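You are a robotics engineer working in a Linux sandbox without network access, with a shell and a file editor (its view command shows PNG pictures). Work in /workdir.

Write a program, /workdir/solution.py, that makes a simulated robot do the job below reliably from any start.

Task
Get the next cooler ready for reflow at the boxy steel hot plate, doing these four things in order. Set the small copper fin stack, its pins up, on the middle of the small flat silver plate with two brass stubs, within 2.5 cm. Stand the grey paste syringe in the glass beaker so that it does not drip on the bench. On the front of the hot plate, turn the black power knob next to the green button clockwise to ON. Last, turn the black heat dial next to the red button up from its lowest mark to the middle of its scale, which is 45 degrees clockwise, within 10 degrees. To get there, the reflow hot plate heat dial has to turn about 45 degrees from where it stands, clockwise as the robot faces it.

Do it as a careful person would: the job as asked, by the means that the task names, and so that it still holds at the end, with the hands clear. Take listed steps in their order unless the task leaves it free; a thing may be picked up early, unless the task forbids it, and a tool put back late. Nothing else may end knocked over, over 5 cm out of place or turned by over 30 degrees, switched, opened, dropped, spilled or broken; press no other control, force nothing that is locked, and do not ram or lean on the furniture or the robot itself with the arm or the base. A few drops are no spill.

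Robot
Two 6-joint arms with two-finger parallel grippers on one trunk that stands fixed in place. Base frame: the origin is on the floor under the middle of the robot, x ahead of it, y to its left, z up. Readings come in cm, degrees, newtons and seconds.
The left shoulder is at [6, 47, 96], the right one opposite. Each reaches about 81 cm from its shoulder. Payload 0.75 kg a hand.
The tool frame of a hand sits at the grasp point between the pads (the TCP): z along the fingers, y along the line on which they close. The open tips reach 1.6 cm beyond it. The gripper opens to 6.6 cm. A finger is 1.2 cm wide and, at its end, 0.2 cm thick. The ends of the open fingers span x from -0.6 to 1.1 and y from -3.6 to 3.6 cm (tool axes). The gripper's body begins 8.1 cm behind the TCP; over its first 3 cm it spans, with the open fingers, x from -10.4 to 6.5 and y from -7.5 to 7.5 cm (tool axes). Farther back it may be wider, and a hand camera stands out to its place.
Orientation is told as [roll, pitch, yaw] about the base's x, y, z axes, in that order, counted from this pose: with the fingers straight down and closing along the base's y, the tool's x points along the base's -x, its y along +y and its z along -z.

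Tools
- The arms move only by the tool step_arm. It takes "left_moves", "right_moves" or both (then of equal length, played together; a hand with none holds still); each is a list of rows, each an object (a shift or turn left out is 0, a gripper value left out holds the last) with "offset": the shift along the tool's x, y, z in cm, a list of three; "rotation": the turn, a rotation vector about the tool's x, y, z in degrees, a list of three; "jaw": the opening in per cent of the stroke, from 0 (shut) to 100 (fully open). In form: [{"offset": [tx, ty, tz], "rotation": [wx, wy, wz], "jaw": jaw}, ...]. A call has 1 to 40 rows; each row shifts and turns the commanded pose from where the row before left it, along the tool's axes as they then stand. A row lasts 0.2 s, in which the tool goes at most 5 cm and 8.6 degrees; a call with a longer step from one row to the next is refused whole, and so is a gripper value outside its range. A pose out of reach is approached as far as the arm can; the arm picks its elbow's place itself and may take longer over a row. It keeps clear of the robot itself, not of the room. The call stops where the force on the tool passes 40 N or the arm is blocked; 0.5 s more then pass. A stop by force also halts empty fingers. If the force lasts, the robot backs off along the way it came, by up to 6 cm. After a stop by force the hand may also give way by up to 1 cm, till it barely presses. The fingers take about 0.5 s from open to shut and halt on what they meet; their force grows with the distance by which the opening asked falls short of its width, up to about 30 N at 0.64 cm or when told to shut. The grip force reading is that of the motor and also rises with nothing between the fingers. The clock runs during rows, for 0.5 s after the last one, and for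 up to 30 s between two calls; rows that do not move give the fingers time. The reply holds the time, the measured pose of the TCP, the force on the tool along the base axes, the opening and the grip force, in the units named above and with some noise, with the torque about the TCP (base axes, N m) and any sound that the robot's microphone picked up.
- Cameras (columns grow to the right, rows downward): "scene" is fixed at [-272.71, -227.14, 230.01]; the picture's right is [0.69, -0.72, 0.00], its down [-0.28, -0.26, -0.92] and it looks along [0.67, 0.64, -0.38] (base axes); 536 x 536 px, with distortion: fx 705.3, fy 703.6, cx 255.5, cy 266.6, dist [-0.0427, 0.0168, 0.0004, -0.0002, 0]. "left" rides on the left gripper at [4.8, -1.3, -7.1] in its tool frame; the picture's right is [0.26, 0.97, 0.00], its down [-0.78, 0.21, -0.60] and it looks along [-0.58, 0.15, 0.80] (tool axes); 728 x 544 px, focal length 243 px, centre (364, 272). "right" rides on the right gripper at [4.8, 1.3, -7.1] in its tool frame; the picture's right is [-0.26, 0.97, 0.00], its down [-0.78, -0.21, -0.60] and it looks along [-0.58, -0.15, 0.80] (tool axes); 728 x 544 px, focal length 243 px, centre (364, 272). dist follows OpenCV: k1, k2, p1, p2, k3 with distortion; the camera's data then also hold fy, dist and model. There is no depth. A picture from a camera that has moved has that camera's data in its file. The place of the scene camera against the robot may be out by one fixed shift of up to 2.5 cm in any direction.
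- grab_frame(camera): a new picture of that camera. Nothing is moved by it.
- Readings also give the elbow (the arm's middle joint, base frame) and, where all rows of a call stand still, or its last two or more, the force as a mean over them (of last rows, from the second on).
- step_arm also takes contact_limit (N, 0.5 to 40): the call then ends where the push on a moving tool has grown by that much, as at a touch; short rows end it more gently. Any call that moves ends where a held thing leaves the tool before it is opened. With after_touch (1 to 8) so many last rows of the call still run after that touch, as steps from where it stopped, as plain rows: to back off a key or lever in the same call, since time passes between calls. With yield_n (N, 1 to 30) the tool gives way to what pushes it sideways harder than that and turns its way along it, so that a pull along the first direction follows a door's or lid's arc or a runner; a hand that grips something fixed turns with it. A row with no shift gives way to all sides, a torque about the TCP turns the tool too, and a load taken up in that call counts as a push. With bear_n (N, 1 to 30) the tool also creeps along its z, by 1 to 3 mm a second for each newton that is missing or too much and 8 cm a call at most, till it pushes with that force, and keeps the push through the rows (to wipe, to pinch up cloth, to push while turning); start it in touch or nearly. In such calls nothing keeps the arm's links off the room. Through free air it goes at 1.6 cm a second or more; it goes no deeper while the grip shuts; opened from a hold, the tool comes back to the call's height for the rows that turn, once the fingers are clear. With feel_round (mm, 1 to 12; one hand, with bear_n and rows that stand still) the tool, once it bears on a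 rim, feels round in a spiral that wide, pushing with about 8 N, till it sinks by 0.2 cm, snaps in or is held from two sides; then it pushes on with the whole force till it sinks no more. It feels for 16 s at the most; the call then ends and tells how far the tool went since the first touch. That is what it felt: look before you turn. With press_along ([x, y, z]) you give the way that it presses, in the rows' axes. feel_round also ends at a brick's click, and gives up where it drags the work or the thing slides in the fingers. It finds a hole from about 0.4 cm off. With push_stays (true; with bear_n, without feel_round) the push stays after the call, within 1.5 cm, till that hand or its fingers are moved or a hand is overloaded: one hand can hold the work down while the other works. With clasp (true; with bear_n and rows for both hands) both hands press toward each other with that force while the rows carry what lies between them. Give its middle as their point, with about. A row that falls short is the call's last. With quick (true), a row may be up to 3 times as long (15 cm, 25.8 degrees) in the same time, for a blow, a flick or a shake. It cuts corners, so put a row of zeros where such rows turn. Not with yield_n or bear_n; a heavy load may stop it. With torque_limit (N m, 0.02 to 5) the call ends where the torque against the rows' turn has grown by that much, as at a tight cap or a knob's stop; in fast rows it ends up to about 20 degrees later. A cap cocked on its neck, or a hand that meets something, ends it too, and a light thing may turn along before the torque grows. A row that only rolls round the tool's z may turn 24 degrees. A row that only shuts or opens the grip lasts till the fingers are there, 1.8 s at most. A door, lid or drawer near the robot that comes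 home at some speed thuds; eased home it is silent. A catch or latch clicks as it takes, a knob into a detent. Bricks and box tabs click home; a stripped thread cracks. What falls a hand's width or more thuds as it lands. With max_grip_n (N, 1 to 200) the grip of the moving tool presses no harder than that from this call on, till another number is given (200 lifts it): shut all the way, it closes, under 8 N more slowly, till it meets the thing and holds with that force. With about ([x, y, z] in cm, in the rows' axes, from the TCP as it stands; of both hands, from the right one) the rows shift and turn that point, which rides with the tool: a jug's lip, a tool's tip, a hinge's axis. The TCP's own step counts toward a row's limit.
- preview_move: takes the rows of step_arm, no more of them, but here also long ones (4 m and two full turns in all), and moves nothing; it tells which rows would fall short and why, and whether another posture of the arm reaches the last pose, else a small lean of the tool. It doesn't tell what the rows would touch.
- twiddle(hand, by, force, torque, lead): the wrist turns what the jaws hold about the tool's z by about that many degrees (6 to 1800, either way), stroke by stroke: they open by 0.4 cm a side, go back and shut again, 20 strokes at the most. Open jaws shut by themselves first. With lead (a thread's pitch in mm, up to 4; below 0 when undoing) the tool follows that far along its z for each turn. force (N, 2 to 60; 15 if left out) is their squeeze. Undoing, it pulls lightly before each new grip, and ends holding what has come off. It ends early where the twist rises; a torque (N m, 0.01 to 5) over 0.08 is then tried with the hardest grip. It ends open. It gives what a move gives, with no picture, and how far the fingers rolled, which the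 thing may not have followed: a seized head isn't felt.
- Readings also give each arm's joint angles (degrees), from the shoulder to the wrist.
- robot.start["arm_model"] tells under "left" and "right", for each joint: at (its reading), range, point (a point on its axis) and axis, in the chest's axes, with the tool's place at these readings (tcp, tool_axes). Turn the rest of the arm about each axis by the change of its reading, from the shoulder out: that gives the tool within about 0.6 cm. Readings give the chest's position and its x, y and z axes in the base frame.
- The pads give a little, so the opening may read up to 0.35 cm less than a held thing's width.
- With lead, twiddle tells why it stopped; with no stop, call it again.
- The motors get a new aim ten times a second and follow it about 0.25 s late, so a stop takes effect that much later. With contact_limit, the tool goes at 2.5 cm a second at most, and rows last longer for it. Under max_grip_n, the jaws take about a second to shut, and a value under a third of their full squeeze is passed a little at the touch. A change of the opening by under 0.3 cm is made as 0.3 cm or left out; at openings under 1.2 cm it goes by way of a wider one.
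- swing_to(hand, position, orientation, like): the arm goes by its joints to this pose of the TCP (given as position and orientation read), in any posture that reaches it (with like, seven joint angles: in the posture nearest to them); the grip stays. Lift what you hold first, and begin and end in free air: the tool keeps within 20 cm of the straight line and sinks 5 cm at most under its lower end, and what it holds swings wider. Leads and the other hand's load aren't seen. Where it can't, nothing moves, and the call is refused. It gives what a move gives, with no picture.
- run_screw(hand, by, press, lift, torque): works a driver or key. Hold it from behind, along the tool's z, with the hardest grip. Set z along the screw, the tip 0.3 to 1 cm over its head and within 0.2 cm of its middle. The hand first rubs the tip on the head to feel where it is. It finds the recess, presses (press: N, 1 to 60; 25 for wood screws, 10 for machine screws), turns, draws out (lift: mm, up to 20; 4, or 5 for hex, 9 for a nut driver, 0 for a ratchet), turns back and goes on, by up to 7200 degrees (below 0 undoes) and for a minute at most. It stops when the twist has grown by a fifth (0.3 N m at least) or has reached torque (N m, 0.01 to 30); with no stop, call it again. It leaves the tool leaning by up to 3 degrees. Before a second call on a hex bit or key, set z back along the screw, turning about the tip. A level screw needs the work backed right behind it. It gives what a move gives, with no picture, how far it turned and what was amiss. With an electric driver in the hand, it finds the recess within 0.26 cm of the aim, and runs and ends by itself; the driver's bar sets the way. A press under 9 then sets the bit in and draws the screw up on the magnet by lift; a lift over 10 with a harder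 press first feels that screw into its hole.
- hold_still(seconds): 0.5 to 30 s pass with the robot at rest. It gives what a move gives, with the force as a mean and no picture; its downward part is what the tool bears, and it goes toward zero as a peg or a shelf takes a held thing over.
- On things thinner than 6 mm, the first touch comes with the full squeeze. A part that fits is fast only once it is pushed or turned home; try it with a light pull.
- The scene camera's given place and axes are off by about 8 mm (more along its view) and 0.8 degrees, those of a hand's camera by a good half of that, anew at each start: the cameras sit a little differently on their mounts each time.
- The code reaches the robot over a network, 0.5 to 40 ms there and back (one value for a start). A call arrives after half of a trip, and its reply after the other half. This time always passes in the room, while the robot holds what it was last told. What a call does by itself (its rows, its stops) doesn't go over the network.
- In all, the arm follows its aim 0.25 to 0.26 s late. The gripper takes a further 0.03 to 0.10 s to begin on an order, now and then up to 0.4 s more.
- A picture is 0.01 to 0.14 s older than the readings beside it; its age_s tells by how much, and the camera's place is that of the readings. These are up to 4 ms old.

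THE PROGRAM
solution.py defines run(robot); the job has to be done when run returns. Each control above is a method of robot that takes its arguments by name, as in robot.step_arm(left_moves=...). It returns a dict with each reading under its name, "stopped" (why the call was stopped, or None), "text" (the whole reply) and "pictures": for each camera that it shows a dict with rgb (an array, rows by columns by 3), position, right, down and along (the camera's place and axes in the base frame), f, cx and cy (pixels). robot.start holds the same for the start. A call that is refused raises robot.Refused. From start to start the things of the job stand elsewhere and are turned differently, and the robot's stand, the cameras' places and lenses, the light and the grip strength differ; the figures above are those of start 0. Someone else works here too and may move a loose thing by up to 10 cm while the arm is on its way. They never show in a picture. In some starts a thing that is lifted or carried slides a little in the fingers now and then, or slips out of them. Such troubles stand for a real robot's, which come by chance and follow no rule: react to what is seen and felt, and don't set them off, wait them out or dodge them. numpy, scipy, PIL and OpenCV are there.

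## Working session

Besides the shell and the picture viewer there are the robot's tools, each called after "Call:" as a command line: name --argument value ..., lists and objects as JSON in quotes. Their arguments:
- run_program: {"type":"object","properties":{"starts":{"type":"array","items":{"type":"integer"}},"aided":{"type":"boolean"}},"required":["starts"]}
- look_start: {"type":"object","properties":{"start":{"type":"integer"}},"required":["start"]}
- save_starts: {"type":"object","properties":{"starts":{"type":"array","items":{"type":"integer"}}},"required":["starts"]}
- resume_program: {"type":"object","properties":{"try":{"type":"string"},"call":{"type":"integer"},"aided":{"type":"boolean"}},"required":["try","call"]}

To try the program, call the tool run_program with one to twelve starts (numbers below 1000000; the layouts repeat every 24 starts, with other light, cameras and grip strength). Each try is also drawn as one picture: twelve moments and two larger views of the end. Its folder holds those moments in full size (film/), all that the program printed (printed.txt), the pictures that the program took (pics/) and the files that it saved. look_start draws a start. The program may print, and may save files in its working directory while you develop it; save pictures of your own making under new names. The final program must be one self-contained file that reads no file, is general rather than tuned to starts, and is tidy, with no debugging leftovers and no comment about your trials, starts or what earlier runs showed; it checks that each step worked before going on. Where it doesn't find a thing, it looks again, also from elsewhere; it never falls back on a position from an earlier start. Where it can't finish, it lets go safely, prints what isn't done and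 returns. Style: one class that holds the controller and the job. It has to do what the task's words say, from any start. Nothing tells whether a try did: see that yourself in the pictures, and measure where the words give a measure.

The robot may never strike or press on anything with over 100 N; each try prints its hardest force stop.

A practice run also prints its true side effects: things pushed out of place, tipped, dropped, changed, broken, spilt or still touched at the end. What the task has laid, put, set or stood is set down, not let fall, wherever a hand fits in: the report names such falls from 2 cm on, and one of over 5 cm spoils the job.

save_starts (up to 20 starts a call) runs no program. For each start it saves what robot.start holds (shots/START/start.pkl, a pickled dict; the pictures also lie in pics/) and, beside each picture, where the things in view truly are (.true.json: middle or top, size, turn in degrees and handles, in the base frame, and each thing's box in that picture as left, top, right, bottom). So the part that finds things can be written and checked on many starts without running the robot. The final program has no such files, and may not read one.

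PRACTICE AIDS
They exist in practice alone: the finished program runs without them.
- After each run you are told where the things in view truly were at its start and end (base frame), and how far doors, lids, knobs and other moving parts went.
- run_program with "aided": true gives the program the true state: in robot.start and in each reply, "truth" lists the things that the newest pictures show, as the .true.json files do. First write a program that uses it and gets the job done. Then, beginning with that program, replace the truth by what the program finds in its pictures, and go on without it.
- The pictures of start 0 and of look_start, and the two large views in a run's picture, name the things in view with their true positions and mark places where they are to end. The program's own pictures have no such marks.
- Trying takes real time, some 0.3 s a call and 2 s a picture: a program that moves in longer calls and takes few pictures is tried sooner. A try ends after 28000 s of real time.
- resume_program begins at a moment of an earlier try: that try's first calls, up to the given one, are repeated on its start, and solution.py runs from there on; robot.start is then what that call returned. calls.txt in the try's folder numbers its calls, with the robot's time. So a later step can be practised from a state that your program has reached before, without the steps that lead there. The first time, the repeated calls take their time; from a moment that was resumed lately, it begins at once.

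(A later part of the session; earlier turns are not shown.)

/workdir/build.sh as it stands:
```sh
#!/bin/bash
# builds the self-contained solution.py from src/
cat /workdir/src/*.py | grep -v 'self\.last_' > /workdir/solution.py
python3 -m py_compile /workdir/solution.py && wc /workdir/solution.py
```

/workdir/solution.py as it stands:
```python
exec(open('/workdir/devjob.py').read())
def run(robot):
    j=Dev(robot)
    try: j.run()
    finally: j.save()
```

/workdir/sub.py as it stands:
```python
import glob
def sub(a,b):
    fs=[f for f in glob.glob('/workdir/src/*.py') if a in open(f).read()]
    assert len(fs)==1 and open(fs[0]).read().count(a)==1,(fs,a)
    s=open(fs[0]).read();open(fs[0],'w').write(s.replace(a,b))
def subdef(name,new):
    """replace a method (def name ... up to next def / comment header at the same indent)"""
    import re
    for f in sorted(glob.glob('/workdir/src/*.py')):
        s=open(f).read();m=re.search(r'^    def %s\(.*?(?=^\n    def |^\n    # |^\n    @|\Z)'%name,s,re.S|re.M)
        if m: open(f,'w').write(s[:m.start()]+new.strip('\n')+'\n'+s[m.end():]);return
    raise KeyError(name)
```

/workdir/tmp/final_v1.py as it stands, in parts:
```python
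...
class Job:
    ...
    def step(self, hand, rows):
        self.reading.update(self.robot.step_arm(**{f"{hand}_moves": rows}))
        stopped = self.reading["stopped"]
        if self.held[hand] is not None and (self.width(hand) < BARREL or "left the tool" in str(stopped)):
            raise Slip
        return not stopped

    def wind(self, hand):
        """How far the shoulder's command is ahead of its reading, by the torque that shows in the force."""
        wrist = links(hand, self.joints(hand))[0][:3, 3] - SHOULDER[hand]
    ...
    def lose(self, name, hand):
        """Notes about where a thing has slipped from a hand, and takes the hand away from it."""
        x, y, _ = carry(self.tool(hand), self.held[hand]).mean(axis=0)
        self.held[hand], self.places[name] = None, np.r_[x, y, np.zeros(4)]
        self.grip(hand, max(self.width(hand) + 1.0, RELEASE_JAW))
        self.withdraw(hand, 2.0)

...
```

Call:
run_program --starts '[76,77,82,90,94,95]' --aided true

```text
start 76: the program ran to its end; ended at 415 s after 253 calls; force stops 0; side effects: none; picture: runs/029_start76/film.png
truly, at the start (base frame, cm): pasted fin stack middle [53.9, 0.1, 86.1], turned 15.0 degrees; dull cold plate middle [38.3, 13.7, 85.7], turned -132.0 degrees; paste syringe middle [37.4, -3.3, 85.9], turned -79.0 degrees; glass beaker middle [45.0, -9.6, 89.7], turned 90.0 degrees; reflow hot plate power switch middle [56.8, 14.8, 89.8], turned to 0.0 degrees (shut 0.0, open 90.0); reflow hot plate heat dial middle [56.8, -5.8, 91.0], turned to 0.0 degrees (shut 0.0, open 90.0); contact thermometer middle [42.5, -26.5, 86.2], turned 70.0 degrees; reflow hot plate stop button middle [57.3, 1.6, 89.8], slid to -0.0 (shut 0.0, open 0.4); reflow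 hot plate start button middle [57.3, 7.2, 89.8], slid to -0.0 (shut 0.0, open 0.4)
truly, at the end (base frame, cm): pasted fin stack middle [39.2, 14.5, 87.5], turned 48.0 degrees; dull cold plate middle [38.2, 13.6, 85.7], turned -131.0 degrees; paste syringe middle [44.6, -8.7, 90.7], turned -60.0 degrees; glass beaker middle [45.0, -9.6, 89.7], turned 90.0 degrees; reflow hot plate power switch middle [56.8, 14.8, 89.8], turned to 90.0 degrees (shut 0.0, open 90.0); reflow hot plate heat dial middle [56.8, -5.8, 91.0], turned to 45.4 degrees (shut 0.0, open 90.0); contact thermometer middle [42.5, -26.5, 86.2], turned 70.0 degrees; new filter cartridge middle [45.0, 62.0, 87.0], turned -87.0 degrees; fume extractor filter door middle [63.2, 59.5, 100.6], turned to 0.0 degrees (shut 0.0, open 110.0)
truly, parts that move: reflow hot plate power switch turns from 0 (shut) to 90 (open) degrees: 0 at the start, 0 to 90 on the way, 90 at the end; reflow hot plate heat dial turns from 0 (shut) to 90 (open) degrees: 0 at the start, 0 to 45.4 on the way, 45.4 at the end; reflow hot plate stop button slides from 0 (shut) to 4 (open) mm: -0 at the start, -0 to -0 on the way, -0 at the end; reflow hot plate start button slides from 0 (shut) to 4 (open) mm: -0 at the start, -0 to -0 on the way, -0 at the end; fume extractor filter door turns from 0 (shut) to 110 (open) degrees: 0 at the start, 0 to 0 on the way, 0 at the end; soldering bench solder drawer slides from 0 (shut) to 384 (open) mm: 0 at the start, 0 to 0 on the way, 0 at the end
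46 drag left P[-6.7  6.7  0. ]
70 plan fin stack left 18 None 0.1
87 in-hand jump fin stack [ 0.1  0.1 -0.3] [-4.   2.6  3.1] z 7.2
87 STOP stopped in row 12 (left hand): the held thing left P[-12.   11.    7.2]
87 SLIP fin stack P[-12.   11.    7.2]
93 fell to [-12.    7.9   1.9  46.   14. ]
100 plan fin stack right 15 None 1.9
137 stack off by 0.5
140 plan syringe right 58 None 3.4
184 flange [-13.8 -11.9  10.7] 0.82 true [-13.3 -13.7   5.7 -60.   71. ]
187 pointer 2.7 true 0.0 1.0968983 0.7 [ 0.1 -0.   2.7] [ 0. -0.]
205 twist power knob left 28-92 cost 3.7 -> 90.0 True
227 twist heat dial left 9-9 cost 12.3 -> 7.3 True
250 twist heat dial right 45-45 cost 9.2 -> 45.4 True
253 real 445 s, cpu 119, clock 415, 254 MB

start 77: the program ran to its end; ended at 381 s after 206 calls; force stops 0; side effects: none; picture: runs/029_start77/film.png
truly, at the start (base frame, cm): pasted fin stack middle [47.8, -6.9, 86.1], turned 97.0 degrees; dull cold plate middle [48.7, 16.9, 85.7], turned 161.0 degrees; paste syringe middle [34.7, 4.1, 85.9], turned -118.0 degrees; glass beaker middle [33.9, -8.7, 89.7], turned -59.0 degrees; reflow hot plate power switch middle [56.8, 4.8, 89.8], turned to 0.0 degrees (shut 0.0, open 90.0); reflow hot plate heat dial middle [56.8, -15.8, 91.0], turned to 0.0 degrees (shut 0.0, open 90.0); reflow hot plate stop button middle [57.3, -8.4, 89.8], slid to -0.0 (shut 0.0, open 0.4); reflow hot plate start button middle [57.3, -2.8, 89.8], slid to -0.0 (shut 0.0, open 0.4); contact thermometer middle [50.8, -28.6, 86.2], turned 70.0 degrees
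truly, at the end (base frame, cm): pasted fin stack middle [49.6, 16.5, 87.5], turned 161.0 degrees; dull cold plate middle [48.7, 16.9, 85.7], turned 160.0 degrees; paste syringe middle [34.2, -8.6, 90.7], turned -84.0 degrees; glass beaker middle [33.9, -8.7, 89.7], turned -59.0 degrees; reflow hot plate power switch middle [56.8, 4.8, 89.8], turned to 90.0 degrees (shut 0.0, open 90.0); reflow hot plate heat dial middle [56.8, -15.8, 91.0], turned to 44.4 degrees (shut 0.0, open 90.0); new filter cartridge middle [45.0, 52.0, 87.0], turned -87.0 degrees; fume extractor filter door middle [63.2, 49.5, 100.6], turned to 0.0 degrees (shut 0.0, open 110.0); contact thermometer middle [50.8, -28.6, 86.2], turned 70.0 degrees; fume extractor power switch middle [62.8, 56.0, 91.0], turned to 0.0 degrees (shut 0.0, open 90.0)
truly, parts that move: reflow hot plate power switch turns from 0 (shut) to 90 (open) degrees: 0 at the start, 0 to 90 on the way, 90 at the end; reflow hot plate heat dial turns from 0 (shut) to 90 (open) degrees: 0 at the start, 0 to 44.4 on the way, 44.4 at the end; reflow hot plate stop button slides from 0 (shut) to 4 (open) mm: -0 at the start, -0 to -0 on the way, -0 at the end; reflow hot plate start button slides from 0 (shut) to 4 (open) mm: -0 at the start, -0 to -0 on the way, -0 at the end; fume extractor filter door turns from 0 (shut) to 110 (open) degrees: 0 at the start, 0 to 0 on the way, 0 at the end; fume extractor power switch turns from 0 (shut) to 90 (open) degrees: 0 at the start, 0 to 0 on the way, 0 at the end; soldering bench solder drawer slides from 0 (shut) to 384 (open) mm: 0 at the start, 0 to 0 on the way, 0 at the end
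46 plan fin stack left 33 None 1.9
48 moved fin stack [-10.2  -1.3   1.2] [-11.3   4.9   1.1] hand P[-10.6   3.4   6.6]
57 plan fin stack left 27 None 0.4
93 stack off by 0.1
97 plan syringe left 84 None 2.8
140 flange [-24.2  -3.   10.7] 0.59 true [-23.7  -3.6   5.7 -84.   90. ]
160 twist power knob left 9-46 cost 4.4 -> 43.3 True
181 twist power knob left 42-92 cost 2.3 -> 90.0 True
203 twist heat dial right 0-45 cost 2.0 -> 44.4 True
206 real 424 s, cpu 112, clock 381, 254 MB

start 82: the program ran to its end; ended at 327 s after 200 calls; force stops 0; side effects: none; picture: runs/029_start82/film.png
truly, at the start (base frame, cm): pasted fin stack middle [51.8, -1.5, 86.1], turned -54.0 degrees; dull cold plate middle [56.7, 13.1, 85.7], turned 129.0 degrees; paste syringe middle [40.7, 1.0, 85.9], turned 121.0 degrees; glass beaker middle [38.5, -21.7, 89.7], turned -83.0 degrees; reflow hot plate power switch middle [61.8, -0.2, 89.8], turned to 0.0 degrees (shut 0.0, open 90.0); reflow hot plate heat dial middle [61.8, -20.8, 91.0], turned to 0.0 degrees (shut 0.0, open 90.0); reflow hot plate stop button middle [62.3, -13.4, 89.8], slid to -0.0 (shut 0.0, open 0.4); reflow hot plate start button middle [62.3, -7.8, 89.8], slid to -0.0 (shut 0.0, open 0.4); contact thermometer middle [52.0, -33.6, 86.2], turned 70.0 degrees
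truly, at the end (base frame, cm): pasted fin stack middle [57.4, 12.3, 87.5], turned -51.0 degrees; dull cold plate middle [56.7, 13.1, 85.7], turned 129.0 degrees; paste syringe middle [38.0, -21.5, 90.7], turned -66.0 degrees; glass beaker middle [38.5, -21.7, 89.7], turned -83.0 degrees; reflow hot plate power switch middle [61.8, -0.2, 89.8], turned to 90.0 degrees (shut 0.0, open 90.0); reflow hot plate heat dial middle [61.8, -20.8, 91.0], turned to 44.9 degrees (shut 0.0, open 90.0); new filter cartridge middle [50.0, 47.0, 87.0], turned -87.0 degrees; contact thermometer middle [52.0, -33.6, 86.2], turned 70.0 degrees; fume extractor filter door middle [68.2, 44.5, 100.6], turned to 0.0 degrees (shut 0.0, open 110.0)
truly, parts that move: reflow hot plate power switch turns from 0 (shut) to 90 (open) degrees: 0 at the start, 0 to 90 on the way, 90 at the end; reflow hot plate heat dial turns from 0 (shut) to 90 (open) degrees: 0 at the start, 0 to 44.9 on the way, 44.9 at the end; reflow hot plate stop button slides from 0 (shut) to 4 (open) mm: -0 at the start, -0 to -0 on the way, -0 at the end; reflow hot plate start button slides from 0 (shut) to 4 (open) mm: -0 at the start, -0 to -0 on the way, -0 at the end; fume extractor filter door turns from 0 (shut) to 110 (open) degrees: 0 at the start, 0 to 0 on the way, 0 at the end; soldering bench solder drawer slides from 0 (shut) to 384 (open) mm: 0 at the start, 0 to 0 on the way, 0 at the end; fume extractor power switch turns from 0 (shut) to 90 (open) degrees: 0 at the start, 0 to 0 on the way, 0 at the end; fume extractor fan turns from 0 (shut) to 360 (open) degrees: 0 at the start, 0 to 0 on the way, 0 at the end
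46 plan fin stack left 30 None 0.8
80 find fin stack 1 [ -4.9  21.7 128.9   1.4   0.    0. ] true [ -5.5  22.3   2.5 -51.    0. ] 0.94
80 stack off by 0.2
84 plan syringe right 85 None 3.3
99 in-hand jump syringe [-0.2  0.  -0.1] [-0.2  0.   0.5] z 4.3
100 in-hand jump syringe [-0.2  0.   0.5] [-0.5  0.   1.3] z 5.5
107 hold [ 1.  -9.  -0.1  1. ] 2.9 1.9
108 in-hand jump syringe [-0.2 -0.   1.6] [-0.1  0.   0. ] z 21.1
134 flange [-25.3 -12.3  10.7] 0.71 true [-24.9 -11.5   5.7 -66.   90. ]
153 twist power knob left 18-55 cost 7.9 -> 56.2 True
175 twist power knob right 75-92 cost 3.2 -> 90.0 True
197 twist heat dial right 0-45 cost 1.7 -> 44.9 True
200 real 364 s, cpu 89, clock 327, 254 MB

start 90: the program ran to its end; ended at 373 s after 207 calls; force stops 0; side effects: none; picture: runs/029_start90/film.png
truly, at the start (base frame, cm): pasted fin stack middle [54.2, 1.7, 86.1], turned -69.0 degrees; dull cold plate middle [39.2, 8.9, 85.7], turned 19.0 degrees; paste syringe middle [43.7, -5.6, 85.9], turned 139.0 degrees; glass beaker middle [34.0, -25.6, 89.7], turned 103.0 degrees; reflow hot plate power switch middle [56.8, 4.8, 89.8], turned to 0.0 degrees (shut 0.0, open 90.0); reflow hot plate heat dial middle [56.8, -15.8, 91.0], turned to 0.0 degrees (shut 0.0, open 90.0); contact thermometer middle [50.1, -28.6, 86.2], turned 70.0 degrees; reflow hot plate stop button middle [57.3, -8.4, 89.8], slid to -0.0 (shut 0.0, open 0.4); reflow hot plate start button middle [57.3, -2.8, 89.8], slid to -0.0 (shut 0.0, open 0.4)
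truly, at the end (base frame, cm): pasted fin stack middle [38.6, 8.3, 87.5], turned 18.0 degrees; dull cold plate middle [39.2, 8.9, 85.7], turned 19.0 degrees; paste syringe middle [34.6, -26.1, 90.7], turned 137.0 degrees; glass beaker middle [34.1, -25.6, 89.7], turned 103.0 degrees; reflow hot plate power switch middle [56.8, 4.8, 89.8], turned to 90.0 degrees (shut 0.0, open 90.0); reflow hot plate heat dial middle [56.8, -15.8, 91.0], turned to 45.5 degrees (shut 0.0, open 90.0); new filter cartridge middle [45.0, 52.0, 87.0], turned -87.0 degrees; fume extractor filter door middle [63.2, 49.5, 100.6], turned to 0.0 degrees (shut 0.0, open 110.0); contact thermometer middle [50.1, -28.6, 86.2], turned 70.0 degrees; fume extractor power switch middle [62.8, 56.0, 91.0], turned to 0.0 degrees (shut 0.0, open 90.0)
truly, parts that move: reflow hot plate power switch turns from 0 (shut) to 90 (open) degrees: 0 at the start, 0 to 90 on the way, 90 at the end; reflow hot plate heat dial turns from 0 (shut) to 90 (open) degrees: 0 at the start, 0 to 45.5 on the way, 45.5 at the end; reflow hot plate stop button slides from 0 (shut) to 4 (open) mm: -0 at the start, -0 to -0 on the way, -0 at the end; reflow hot plate start button slides from 0 (shut) to 4 (open) mm: -0 at the start, -0 to -0 on the way, -0 at the end; fume extractor filter door turns from 0 (shut) to 110 (open) degrees: 0 at the start, 0 to 0 on the way, 0 at the end; fume extractor power switch turns from 0 (shut) to 90 (open) degrees: 0 at the start, 0 to 0 on the way, 0 at the end; soldering bench solder drawer slides from 0 (shut) to 384 (open) mm: 0 at the start, 0 to 0 on the way, 0 at the end
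46 drag left P[-7.  0.  0.]
48 moved fin stack [-5.8  6.6  1.2] [-11.9   6.    1.1] hand P[-8.7  8.4  7.8]
49 find fin stack 1 None true [-11.9   6.    1.1 -73.    0. ] 0.41
56 plan fin stack left 27 None 0.4
91 stack off by 0.4
95 plan syringe right 57 None 3.4
141 flange [-22.3 -22.4  10.7] 0.66 true [-23.3 -21.1   5.7 137.   72. ]
160 twist power knob left 18-46 cost 6.0 -> 42.9 True
182 twist power knob left 42-92 cost 3.5 -> 90.0 True
204 twist heat dial right 0-45 cost 1.5 -> 45.5 True
207 real 428 s, cpu 115, clock 373, 254 MB

start 94: the program ran to its end; ended at 366 s after 201 calls; force stops 0; side effects: none; picture: runs/029_start94/film.png
truly, at the start (base frame, cm): pasted fin stack middle [55.8, 14.8, 86.1], turned 174.0 degrees; dull cold plate middle [47.5, 28.7, 85.7], turned 74.0 degrees; paste syringe middle [38.6, 11.2, 85.9], turned 84.0 degrees; glass beaker middle [37.4, -11.9, 89.7], turned -171.0 degrees; reflow hot plate power switch middle [61.8, 19.8, 89.8], turned to 0.0 degrees (shut 0.0, open 90.0); reflow hot plate heat dial middle [61.8, -0.8, 91.0], turned to 0.0 degrees (shut 0.0, open 90.0); contact thermometer middle [51.3, -13.6, 86.2], turned 70.0 degrees; reflow hot plate start button middle [62.3, 12.2, 89.8], slid to -0.0 (shut 0.0, open 0.4); reflow hot plate stop button middle [62.3, 6.6, 89.8], slid to -0.0 (shut 0.0, open 0.4)
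truly, at the end (base frame, cm): pasted fin stack middle [47.5, 27.9, 87.5], turned 74.0 degrees; dull cold plate middle [47.6, 28.7, 85.7], turned 74.0 degrees; paste syringe middle [37.7, -12.2, 90.7], turned 96.0 degrees; glass beaker middle [37.4, -11.3, 89.7], turned -171.0 degrees; reflow hot plate power switch middle [61.8, 19.8, 89.8], turned to 90.0 degrees (shut 0.0, open 90.0); reflow hot plate heat dial middle [61.8, -0.8, 91.0], turned to 46.4 degrees (shut 0.0, open 90.0); new filter cartridge middle [50.0, 67.0, 87.0], turned -87.0 degrees
truly, parts that move: reflow hot plate power switch turns from 0 (shut) to 90 (open) degrees: 0 at the start, 0 to 90 on the way, 90 at the end; reflow hot plate heat dial turns from 0 (shut) to 90 (open) degrees: 0 at the start, 0 to 46.5 on the way, 46.4 at the end; reflow hot plate start button slides from 0 (shut) to 4 (open) mm: -0 at the start, -0 to -0 on the way, -0 at the end; reflow hot plate stop button slides from 0 (shut) to 4 (open) mm: -0 at the start, -0 to -0 on the way, -0 at the end; fume extractor filter door turns from 0 (shut) to 110 (open) degrees: 0 at the start, 0 to 0 on the way, 0 at the end; fume extractor power switch turns from 0 (shut) to 90 (open) degrees: 0 at the start, 0 to 0 on the way, 0 at the end; soldering bench solder drawer slides from 0 (shut) to 384 (open) mm: 0 at the start, 0 to 0 on the way, 0 at the end
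46 plan fin stack left 0 None 0.2
51 moved fin stack [-7.1  4.8  1.1] [-10.4   5.2   1.1] hand P[-8.9  4.8  6.8]
52 moved fin stack [-10.4   5.2   1.1] [-14.2   5.7   1.1] hand P[-8.5  4.9  5.7]
73 plan fin stack left 21 None 0.0
90 in-hand jump fin stack [0.  0.  0.1] [-0.   0.1  0.6] z 6.4
110 stack off by 0.2
114 plan syringe left 84 None 2.8
146 moved beaker [-25.5 -21.9   4.7] [-25.5 -21.3   4.7] hand P[-25.6 -20.9  12.2]
157 flange [-25.2 -23.1  10.7] 0.72 true [-25.2 -22.2   5.7  96.   74. ]
176 twist power knob left 18-92 cost 3.6 -> 90.0 True
198 twist heat dial left 18-45 cost 3.9 -> 46.4 True
201 real 420 s, cpu 102, clock 366, 254 MB

start 95: the program ran to its end; ended at 440 s after 244 calls; force stops 1, the hardest at 40 N; side effects: none; picture: runs/029_start95/film.png
truly, at the start (base frame, cm): pasted fin stack middle [50.1, -5.8, 86.1], turned 43.0 degrees; dull cold plate middle [55.1, 17.3, 85.7], turned -27.0 degrees; paste syringe middle [36.8, -2.9, 85.9], turned 36.0 degrees; glass beaker middle [40.0, -17.6, 89.7], turned 90.0 degrees; reflow hot plate power switch middle [61.8, 9.8, 89.8], turned to 0.0 degrees (shut 0.0, open 90.0); reflow hot plate heat dial middle [61.8, -10.8, 91.0], turned to 0.0 degrees (shut 0.0, open 90.0); contact thermometer middle [47.5, -30.0, 86.2], turned 70.0 degrees; reflow hot plate start button middle [62.3, 2.2, 89.8], slid to -0.0 (shut 0.0, open 0.4); reflow hot plate stop button middle [62.3, -3.4, 89.8], slid to -0.0 (shut 0.0, open 0.4)
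truly, at the end (base frame, cm): pasted fin stack middle [54.5, 17.6, 87.5], turned -12.0 degrees; dull cold plate middle [55.1, 17.3, 85.7], turned -27.0 degrees; paste syringe middle [39.5, -16.6, 90.7], turned -60.0 degrees; glass beaker middle [40.0, -17.6, 89.7], turned 90.0 degrees; reflow hot plate power switch middle [61.8, 9.8, 89.8], turned to 89.6 degrees (shut 0.0, open 90.0); reflow hot plate heat dial middle [61.8, -10.8, 91.0], turned to 45.4 degrees (shut 0.0, open 90.0); contact thermometer middle [47.5, -30.0, 86.2], turned 70.0 degrees; new filter cartridge middle [50.0, 57.0, 87.0], turned -87.0 degrees; fume extractor filter door middle [68.2, 54.5, 100.6], turned to 0.0 degrees (shut 0.0, open 110.0)
truly, parts that move: reflow hot plate power switch turns from 0 (shut) to 90 (open) degrees: 0 at the start, 0 to 89.6 on the way, 89.6 at the end; reflow hot plate heat dial turns from 0 (shut) to 90 (open) degrees: 0 at the start, 0 to 45.4 on the way, 45.4 at the end; reflow hot plate start button slides from 0 (shut) to 4 (open) mm: -0 at the start, -0 to -0 on the way, -0 at the end; reflow hot plate stop button slides from 0 (shut) to 4 (open) mm: -0 at the start, -0 to -0 on the way, -0 at the end; fume extractor filter door turns from 0 (shut) to 110 (open) degrees: 0 at the start, 0 to 0 on the way, 0 at the end; soldering bench solder drawer slides from 0 (shut) to 384 (open) mm: 0 at the start, 0 to 0 on the way, 0 at the end; soldering bench fins drawer slides from 0 (shut) to 384 (open) mm: 0 at the start, 0 to 0 on the way, 0 at the end
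46 plan fin stack right 6 P[-16.  -6.   0.] 5.8
49 moved fin stack [-12.9  -6.3   1.2] [-14.4 -11.9   1.1] hand P[-13.9  -6.7   7.7]
57 drag left P[1.9 4.6 0. ]
81 plan fin stack right 6 P[-16.  -6.   0.] 5.7
114 plan fin stack left 12 None 1.3
150 find fin stack 1 [ -7.5  17.5 -12.4   1.4   0.    0. ] true [ -8.4  17.6   2.5 -12.    0. ] 0.97
150 stack off by 0.2
154 plan syringe right 280 None 3.7
196 flange [-24.9 -15.7  10.7] 0.66 true [-23.4 -16.6   5.7 -60.   73. ]
210 STOP stopped in row 31 (left hand): the force on the to P[-2.6  8.9  5.8]
217 twist power knob left 28-92 cost 4.9 -> 89.6 True
241 twist heat dial right 9-45 cost 2.3 -> 45.4 True
244 real 491 s, cpu 133, clock 440, 254 MB
```

```bash
cd /workdir && awk '$1>=207 && $1<=213' runs/029_start95/log.txt | cut -c1-330; echo; grep -h -B0 'STOP' runs/0[12]*/log.txt | grep -v 'held thing' | wc -l; for d in runs/01[5-9]* runs/02*; do [ -f $d/log.txt ] && grep 'stopped' $d/log.txt | grep -v '##' | grep -v 'held thing' | sed -E 's/ S .*//' | cut -c1-260 | sed "s|^|${d#runs/} |"; done
```

```text
207 left 1 p [-2.95 10.37  5.92] z [ 0.87 -0.16 -0.48] q [ 43.2  38.8  81.8 -87.4  27.2 123.5] F [-14.1, 10.9, 5.2] M 0.13 w 4.01 0.1 t 376.5  S 0.0
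207    off [-0.15  0.07 -0.23] dq [-0.1 -0.2  0.9 -1.8 -0.4  2. ]
208 left 1 p [-2.71 10.21  6.1 ] z [ 0.86 -0.16 -0.48] q [ 43.1  39.1  80.8 -85.9  27.1 121.5] F [-13.4, 14.0, 4.1] M -0.12 w 4.01 0.1 t 377.2  S 0.0
208    off [ 0.09 -0.09 -0.06] dq [ 0.   0.3 -0.3 -0.1  0.  -0. ]
209 left 2 p [-2.65 10.26  6.12] z [ 0.86 -0.15 -0.48] q [ 43.   39.1  80.6 -85.2  27.1 121.2] F [-10.4, 8.2, 3.3] M 0.1 w 0.88 32.9 t 378.4  S 27.4
210 left 33 p [-2.65  8.91  5.82] z [ 0.86  0.33 -0.39] q [ 51.   58.8  46.3 -72.   66.3  53.4] F [15.8, -20.8, 1.2] M 0.38 w 0.88 33.0 t 385.1 stopped in row 31 (left hand): the force on the tool passed its limit at 40 N (the readings are from after the stop); the commanded pose is now the measured one S 85.2
210 ## STOP stopped in row 31 (left hand): the force on the to P[-2.6  8.9  5.8]
210    off [-0.    0.15  0.13] dq [-0.6 -3.1  4.3  1.9 -3.2  5.8]
211 left 1 p [-2.66  8.91  5.82] z [ 0.86  0.33 -0.39] q [ 51.   58.8  46.5 -72.1  66.3  53.7] F [15.6, -21.8, 1.5] M 0.39 w 0.88 33.3 t 385.9  S 85.1
212 left 2 p [-2.68  8.9   5.76] z [ 0.86  0.33 -0.39] q [ 51.   58.8  46.4 -71.8  66.3  53.9] F [1.1, -1.9, 0.1] M 0.23 w 3.98 0.0 t 387.0  S 89.6 heard: click
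213 left 3 p [-3.8   8.47  6.6 ] z [ 0.86  0.32 -0.39] q [ 52.1  56.4  49.5 -71.8  66.4  55.5] F [20.9, -24.0, -4.8] M -0.13 w 3.98 0.1 t 388.2  S 89.6
213    off [0.17 0.07 0.25] dq [-0.3 -0.7  0.7  0.1 -0.8  0.5]

27
017_start10 143 left 2 p [-2.75 10.59  6.1 ] z [ 0.96 -0.23 -0.18] q [  50.2   55.4   61.6 -109.9   38.8  119.1] F [-6.2, 4.6, 1.7] M 0.1 w 1.91 33.1 t 283.9 stopped in row 1 (left hand): the force on the tool passed its limit at 40 N (the readings are from after the stop
017_start9 61 left 1 p [-4.38  4.94  3.62] z [ 0.55  0.02 -0.84] q [ 44.7  40.2  68.2 -28.8  52.2  61.1] F [-7.1, 7.2, -1.9] M -0.15 w 4.93 33.2 t 123.1 stopped in row 1 (left hand): the force on the tool passed its limit at 40 N (the readings are from after the stop); t
017_start9 180 left 5 p [ -3.32 -10.22   6.04] z [ 0.58 -0.36 -0.73] q [  49.8   56.1   37.5  -15.9   46.1 -139.8] F [5.7, -7.8, 0.6] M 0.28 w 1.24 33.1 t 341.8 stopped in row 5 (left hand): the force on the tool passed its limit at 40 N (the readings are from after the 
018_start33 166 left 1 p [ -3.38 -10.37   7.47] z [ 0.66 -0.47 -0.58] q [ 49.8  48.8  54.8 -27.7  26.2  45.5] F [-3.4, 4.7, 2.4] M -0.17 w 4.03 0.8 t 326.0 stopped in row 1 (left hand): the force on the tool passed its limit at 40 N (the readings are from after the stop);
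021_start26 175 right 40 p [-3.29  9.44  5.56] z [ 0.76  0.45 -0.47] q [  43.4   34.9   89.9 -117.9   13.5   59.2] F [-5.4, -3.5, 4.2] M 0.31 w 2.33 26.1 t 317.1 stopped in row 8 (right hand): the arm was blocked (hand on something outside); the commanded pose is now the 
021_start26 200 right 40 p [-3.49  9.58  5.6 ] z [ 0.76  0.45 -0.47] q [  43.8   34.9   89.9 -117.1   14.5   56.8] F [-6.3, -1.9, 0.2] M 0.35 w 2.4 26.2 t 406.7 stopped in row 10 (right hand): the arm was blocked (hand on something outside); the commanded pose is now the 
024_start30 185 right 1 p [-9.67 -3.21  4.97] z [ 0.41  0.08 -0.91] q [ 47.2  52.5  40.1 -15.   67.2 -25.1] F [-16.9, -17.4, -5.3] M 0.29 w 1.76 26.9 t 375.1 stopped in row 1 (right hand): the force on the tool passed its limit at 40 N (the readings are from after the sto
025_start52 221 right 1 p [ -3.22 -10.87   6.72] z [ 0.38  0.02 -0.92] q [  44.6   53.9   33.1  -14.5   75.9 -156.6] F [6.7, 7.6, 2.7] M 0.12 w 4.02 0.4 t 417.4 stopped in row 1 (right hand): the force on the tool passed its limit at 40 N (the readings are from after the 
029_start95 210 left 33 p [-2.65  8.91  5.82] z [ 0.86  0.33 -0.39] q [ 51.   58.8  46.3 -72.   66.3  53.4] F [15.8, -20.8, 1.2] M 0.38 w 0.88 33.0 t 385.1 stopped in row 31 (left hand): the force on the tool passed its limit at 40 N (the readings are from after the stop)
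```

```bash
cd /workdir && python3 - <<'E'
import glob,re,numpy as np,os
n=0
for d in sorted(glob.glob('runs/0*')):
    f=d+'/log.txt'
    if not os.path.exists(f) or int(d[5:8])<15: continue
    n+=1
    for l in open(f):
        m=re.match(r'(\d+) ## moved (.*?) \[(.*?)\] \[(.*?)\] hand P\[(.*?)\]',l)
        if m:
            a,b,h=(np.array(m.group(i).split(),float) for i in (3,4,5))
            if np.linalg.norm((a-b)[:2])>1.0: print(d[5:],m.group(1),m.group(2),a,b,'d %.1f'%np.linalg.norm((a-b)[:2]),'hand',h)
        if '## SLIP' in l or '## fell' in l: print(d[5:],l.strip()[:90])
print(n)
E
```

```text
015_start1 49 fin stack [-9.  -4.   1.1] [-7.3  3.4  1.1] d 7.6 hand [-11.6  -6.8   8.6]
015_start15 49 fin stack [-7.6  8.6  1.1] [-16.5   9.1   1.1] d 8.9 hand [-11.8   7.3   8. ]
015_start19 84 ## SLIP fin stack P[-10.   -4.    9.2]
015_start19 89 ## fell to [-8.8 -5.2  1.1 59.   0. ]
017_start10 47 fin stack [-11.1   8.5   1.1] [-10.1  11.2   1.1] d 2.9 hand [-13.2  11.8   7.5]
017_start10 113 beaker [-24.3 -11.7   4.8] [-23.1 -12.6   4.8] d 1.5 hand [-24.9 -11.6  16.9]
018_start14 59 fin stack [-6.4 -7.6  1.1] [-8.4 -5.7  1.1] d 2.8 hand [-8.4 -5.5  4. ]
018_start18 83 ## SLIP fin stack P[-10.5   6.9   6.6]
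018_start18 90 ## fell to [-10.5   7.4   1.1 -63.    0. ]
018_start23 49 fin stack [-12.7  -6.3   1.2] [-11.  -13.3   1.1] d 7.2 hand [-14.   -7.1   7.9]
018_start28 103 beaker [-12.9 -14.6   4.7] [ -5.5 -18.7   4.7] d 8.5 hand [-23.   -4.8   7.6]
021_start23 79 fin stack [-15.3  -6.6   1.1] [ -8.4 -11.9   1.1] d 8.7 hand [-19.2  -3.6   7.1]
021_start31 64 ## SLIP fin stack P[-14.9  -1.4   9.6]
021_start31 70 ## fell to [-14.1  -2.9   1.1  53.    0. ]
021_start36 48 fin stack [ -8.1 -16.8   1.1] [ -6.  -20.5   1.1] d 4.3 hand [ -8.  -22.    6.7]
021_start36 49 fin stack [ -6.  -20.5   1.1] [ -3.5 -25.    1.1] d 5.1 hand [ -7.9 -22.    6.6]
021_start36 71 ## SLIP fin stack P[ -3.4 -25.7   5. ]
021_start36 78 ## fell to [ -3.4 -24.9   1.1 -83.    0. ]
021_start43 102 fin stack [-23.    6.    1.1] [-19.9   5.6   1.1] d 3.1 hand [-24.2   6.6   8.2]
021_start43 103 fin stack [-19.9   5.6   1.1] [-14.8   5.    1.1] d 5.1 hand [-24.1   6.5   8. ]
022_start23 62 ## SLIP fin stack P[-13.2  -5.6   7.3]
022_start23 68 ## fell to [-13.2  -6.    1.1  55.    0. ]
022_start26 126 syringe [-22.3   2.3   0.9] [-21.1  -4.9   0.9] d 7.3 hand [-18.3  -0.6   7.3]
022_start34 82 beaker [-24.4 -11.7   4.7] [-15.5 -12.5   4.7] d 8.9 hand [-21.3   5.7   7.7]
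023_start38 59 fin stack [-6.4 -7.6  1.1] [-8.4 -5.4  1.1] d 3.0 hand [-8.4 -5.2  4.1]
023_start38 128 ## SLIP syringe P[-23.6   7.2   6. ]
023_start38 134 ## fell to [-19.    5.3   0.9 -58.   90. ]
023_start40 69 ## SLIP fin stack P[-12.6   6.2   7.1]
023_start40 75 ## fell to [-13.    5.5   1.1 151.    0. ]
023_start40 136 ## SLIP syringe P[-21.   -0.6   5.1]
023_start40 142 ## fell to [ -24.6   -1.7    0.9 -171.     0. ]
023_start41 101 ## SLIP syringe P[-25.1 -11.2  10. ]
023_start41 108 ## fell to [-22.7  -9.2   0.9  17.   90. ]
023_start42 85 ## SLIP fin stack P[-17.    7.8   9.6]
023_start42 91 ## fell to [-17.8   7.4   2.8 -43.    4. ]
023_start44 98 ## SLIP syringe P[-23.4   6.8   5.6]
023_start44 104 ## fell to [-21.5   4.5   0.9 -49.    0. ]
023_start45 94 ## SLIP fin stack P[-25.5  22.6   8.4]
023_start45 100 ## fell to [-51.8 102.7 -83.9 101.    0. ]
023_start46 66 ## SLIP fin stack P[-7.8  4.6  7.9]
023_start46 72 ## fell to [ -7.    4.6   1.1 174.    0. ]
023_start46 136 ## SLIP syringe P[-24.7  -2.7   5.5]
023_start46 143 ## fell to [-24.3   1.2   0.9  82.    0. ]
023_start51 68 ## SLIP fin stack P[-24.2  12.4   8.4]
023_start51 74 ## fell to [-16.4   5.9 -83.9  25.    0. ]
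024_start27 68 ## SLIP fin stack P[-15.3   0.3  11.4]
024_start27 75 ## fell to [ -17.4    0.4    1.1 -172.     0. ]
024_start27 149 ## SLIP syringe P[-18.2 -10.7  21.1]
024_start27 155 ## fell to [-12.9 -21.6   0.9  60.   90. ]
024_start30 67 ## SLIP fin stack P[-20.2  16.3   6.6]
024_start30 73 ## fell to [ -20.1   16.6    1.1 -115.     0. ]
024_start30 113 syringe [-12.6 -10.2   0.9] [-18.9  -4.5   0.9] d 8.5 hand [-12.4  -7.5   7.6]
024_start30 141 ## SLIP syringe P[-17.9  -0.8   5.7]
024_start30 147 ## fell to [ -10.4   -7.8    0.9 -106.    90. ]
024_start33 68 ## SLIP fin stack P[-17.4  21.    6.7]
024_start33 74 ## fell to [ -17.5   21.6    2.1 -174.    12. ]
024_start33 131 ## SLIP syringe P[-20.3   1.1   8.1]
024_start33 138 ## fell to [-15.2   2.6   0.9  85.   90. ]
024_start36 48 fin stack [ -8.1 -16.8   1.1] [ -6.5 -19.7   1.1] d 3.3 hand [ -8.  -22.    6.6]
024_start36 49 fin stack [ -6.5 -19.7   1.1] [ -5.1 -22.1   1.1] d 2.8 hand [ -7.8 -21.9   6.6]
024_start36 77 ## SLIP fin stack P[-10.7   9.5  12. ]
024_start36 86 ## fell to [ -10.6   10.8    2.5 -117.     0. ]
024_start36 157 ## SLIP syringe P[-24.2  -8.5   5.2]
024_start36 164 ## fell to [-22.4  -6.    0.9  68.    0. ]
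024_start39 95 ## SLIP fin stack P[-19.8  11.2   8. ]
024_start39 101 ## fell to [-19.   11.1   1.1 163.    0. ]
024_start39 110 fin stack [-19.   11.1   1.1] [-21.5   9.    1.1] d 3.3 hand [-22.9  12.2   7.8]
024_start39 111 fin stack [-21.5   9.    1.1] [-25.1   6.1   1.1] d 4.6 hand [-22.9  12.2   7.7]
024_start39 170 ## SLIP syringe P[-17.4  -9.5  18.1]
024_start39 177 ## fell to [ -16.7  -11.1    0.9 -118.    90. ]
024_start42 47 fin stack [-3.7  6.7  1.1] [-4.9  9.8  1.1] d 3.3 hand [-8.6  7.9  7.9]
024_start42 48 fin stack [-4.9  9.8  1.1] [-6.6 13.8  1.1] d 4.3 hand [-8.6  7.8  7.9]
024_start42 78 ## SLIP fin stack P[-19.8   4.6   8.5]
024_start42 84 ## fell to [-19.9   6.5   1.1  16.    0. ]
024_start42 167 ## SLIP syringe P[-11.2  -3.7   5.8]
024_start42 173 ## fell to [-10.3   3.    0.9 141.  180. ]
024_start45 105 ## SLIP fin stack P[-16.4  25.5   6.7]
024_start45 111 ## fell to [-15.1  28.2   1.1 173.    0. ]
024_start45 119 fin stack [-15.1  28.2   1.1] [-9.  27.9  1.1] d 6.1 hand [-16.6  28.4   7.8]
024_start45 184 ## SLIP syringe P[-21.2  -8.9   6.4]
024_start45 190 ## fell to [-24.4  -6.6   0.9 143.    0. ]
024_start51 67 ## SLIP fin stack P[-18.3   3.5  11. ]
024_start51 73 ## fell to [-19.3   3.6   1.1 168.    0. ]
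024_start51 131 ## SLIP syringe P[-21.1 -10.5  18.4]
024_start51 137 ## fell to [-21.8  -7.8   0.9 105.    0. ]
025_start24 92 syringe [-17.1   6.9   0.9] [-14.7  14.3   0.9] d 7.8 hand [-13.7  -1.6   4.6]
025_start24 137 ## SLIP fin stack P[-21.3  16.8   8.7]
025_start24 143 ## fell to [-23.1  15.    1.1 -77.    0. ]
025_start52 120 syringe [-20.8  -7.8   0.9] [-24.1  -2.2   0.9] d 6.5 hand [-22.1  -4.3   6.3]
029_start76 87 ## SLIP fin stack P[-12.   11.    7.2]
029_start76 93 ## fell to [-12.    7.9   1.9  46.   14. ]
029_start77 48 fin stack [-10.2  -1.3   1.2] [-11.3   4.9   1.1] d 6.3 hand [-10.6   3.4   6.6]
029_start90 48 fin stack [-5.8  6.6  1.2] [-11.9   6.    1.1] d 6.1 hand [-8.7  8.4  7.8]
029_start94 51 fin stack [-7.1  4.8  1.1] [-10.4   5.2   1.1] d 3.3 hand [-8.9  4.8  6.8]
029_start94 52 fin stack [-10.4   5.2   1.1] [-14.2   5.7   1.1] d 3.8 hand [-8.5  4.9  5.7]
029_start95 49 fin stack [-12.9  -6.3   1.2] [-14.4 -11.9   1.1] d 5.8 hand [-13.9  -6.7   7.7]
76
```

```bash
cd /workdir && cat > tmp/e90.py <<'E'
from sub import *
sub('''            raise Slip
        return not stopped
''','''            raise Slip
        if stopped:
            print(f"At {self.reading['clock']:.0f} s a move was {stopped}.")
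        return not stopped
''')
sub('''        """Notes about where a thing has slipped from a hand, and takes the hand away from it."""
''','''        """Notes about where a thing has slipped from a hand, and takes the hand away from it."""
        print(f"The {name} has slipped from the {hand} hand.")
''')
E
PYTHONPATH=. python3 tmp/e90.py && ./build.sh && diff tmp/final_v1.py solution.py; awk 'length>120' solution.py
```

```text
 1537  9436 79360 /workdir/solution.py
782a783,784
>         if stopped:
>             print(f"At {self.reading['clock']:.0f} s a move was {stopped}.")
1073a1076
>         print(f"The {name} has slipped from the {hand} hand.")
```

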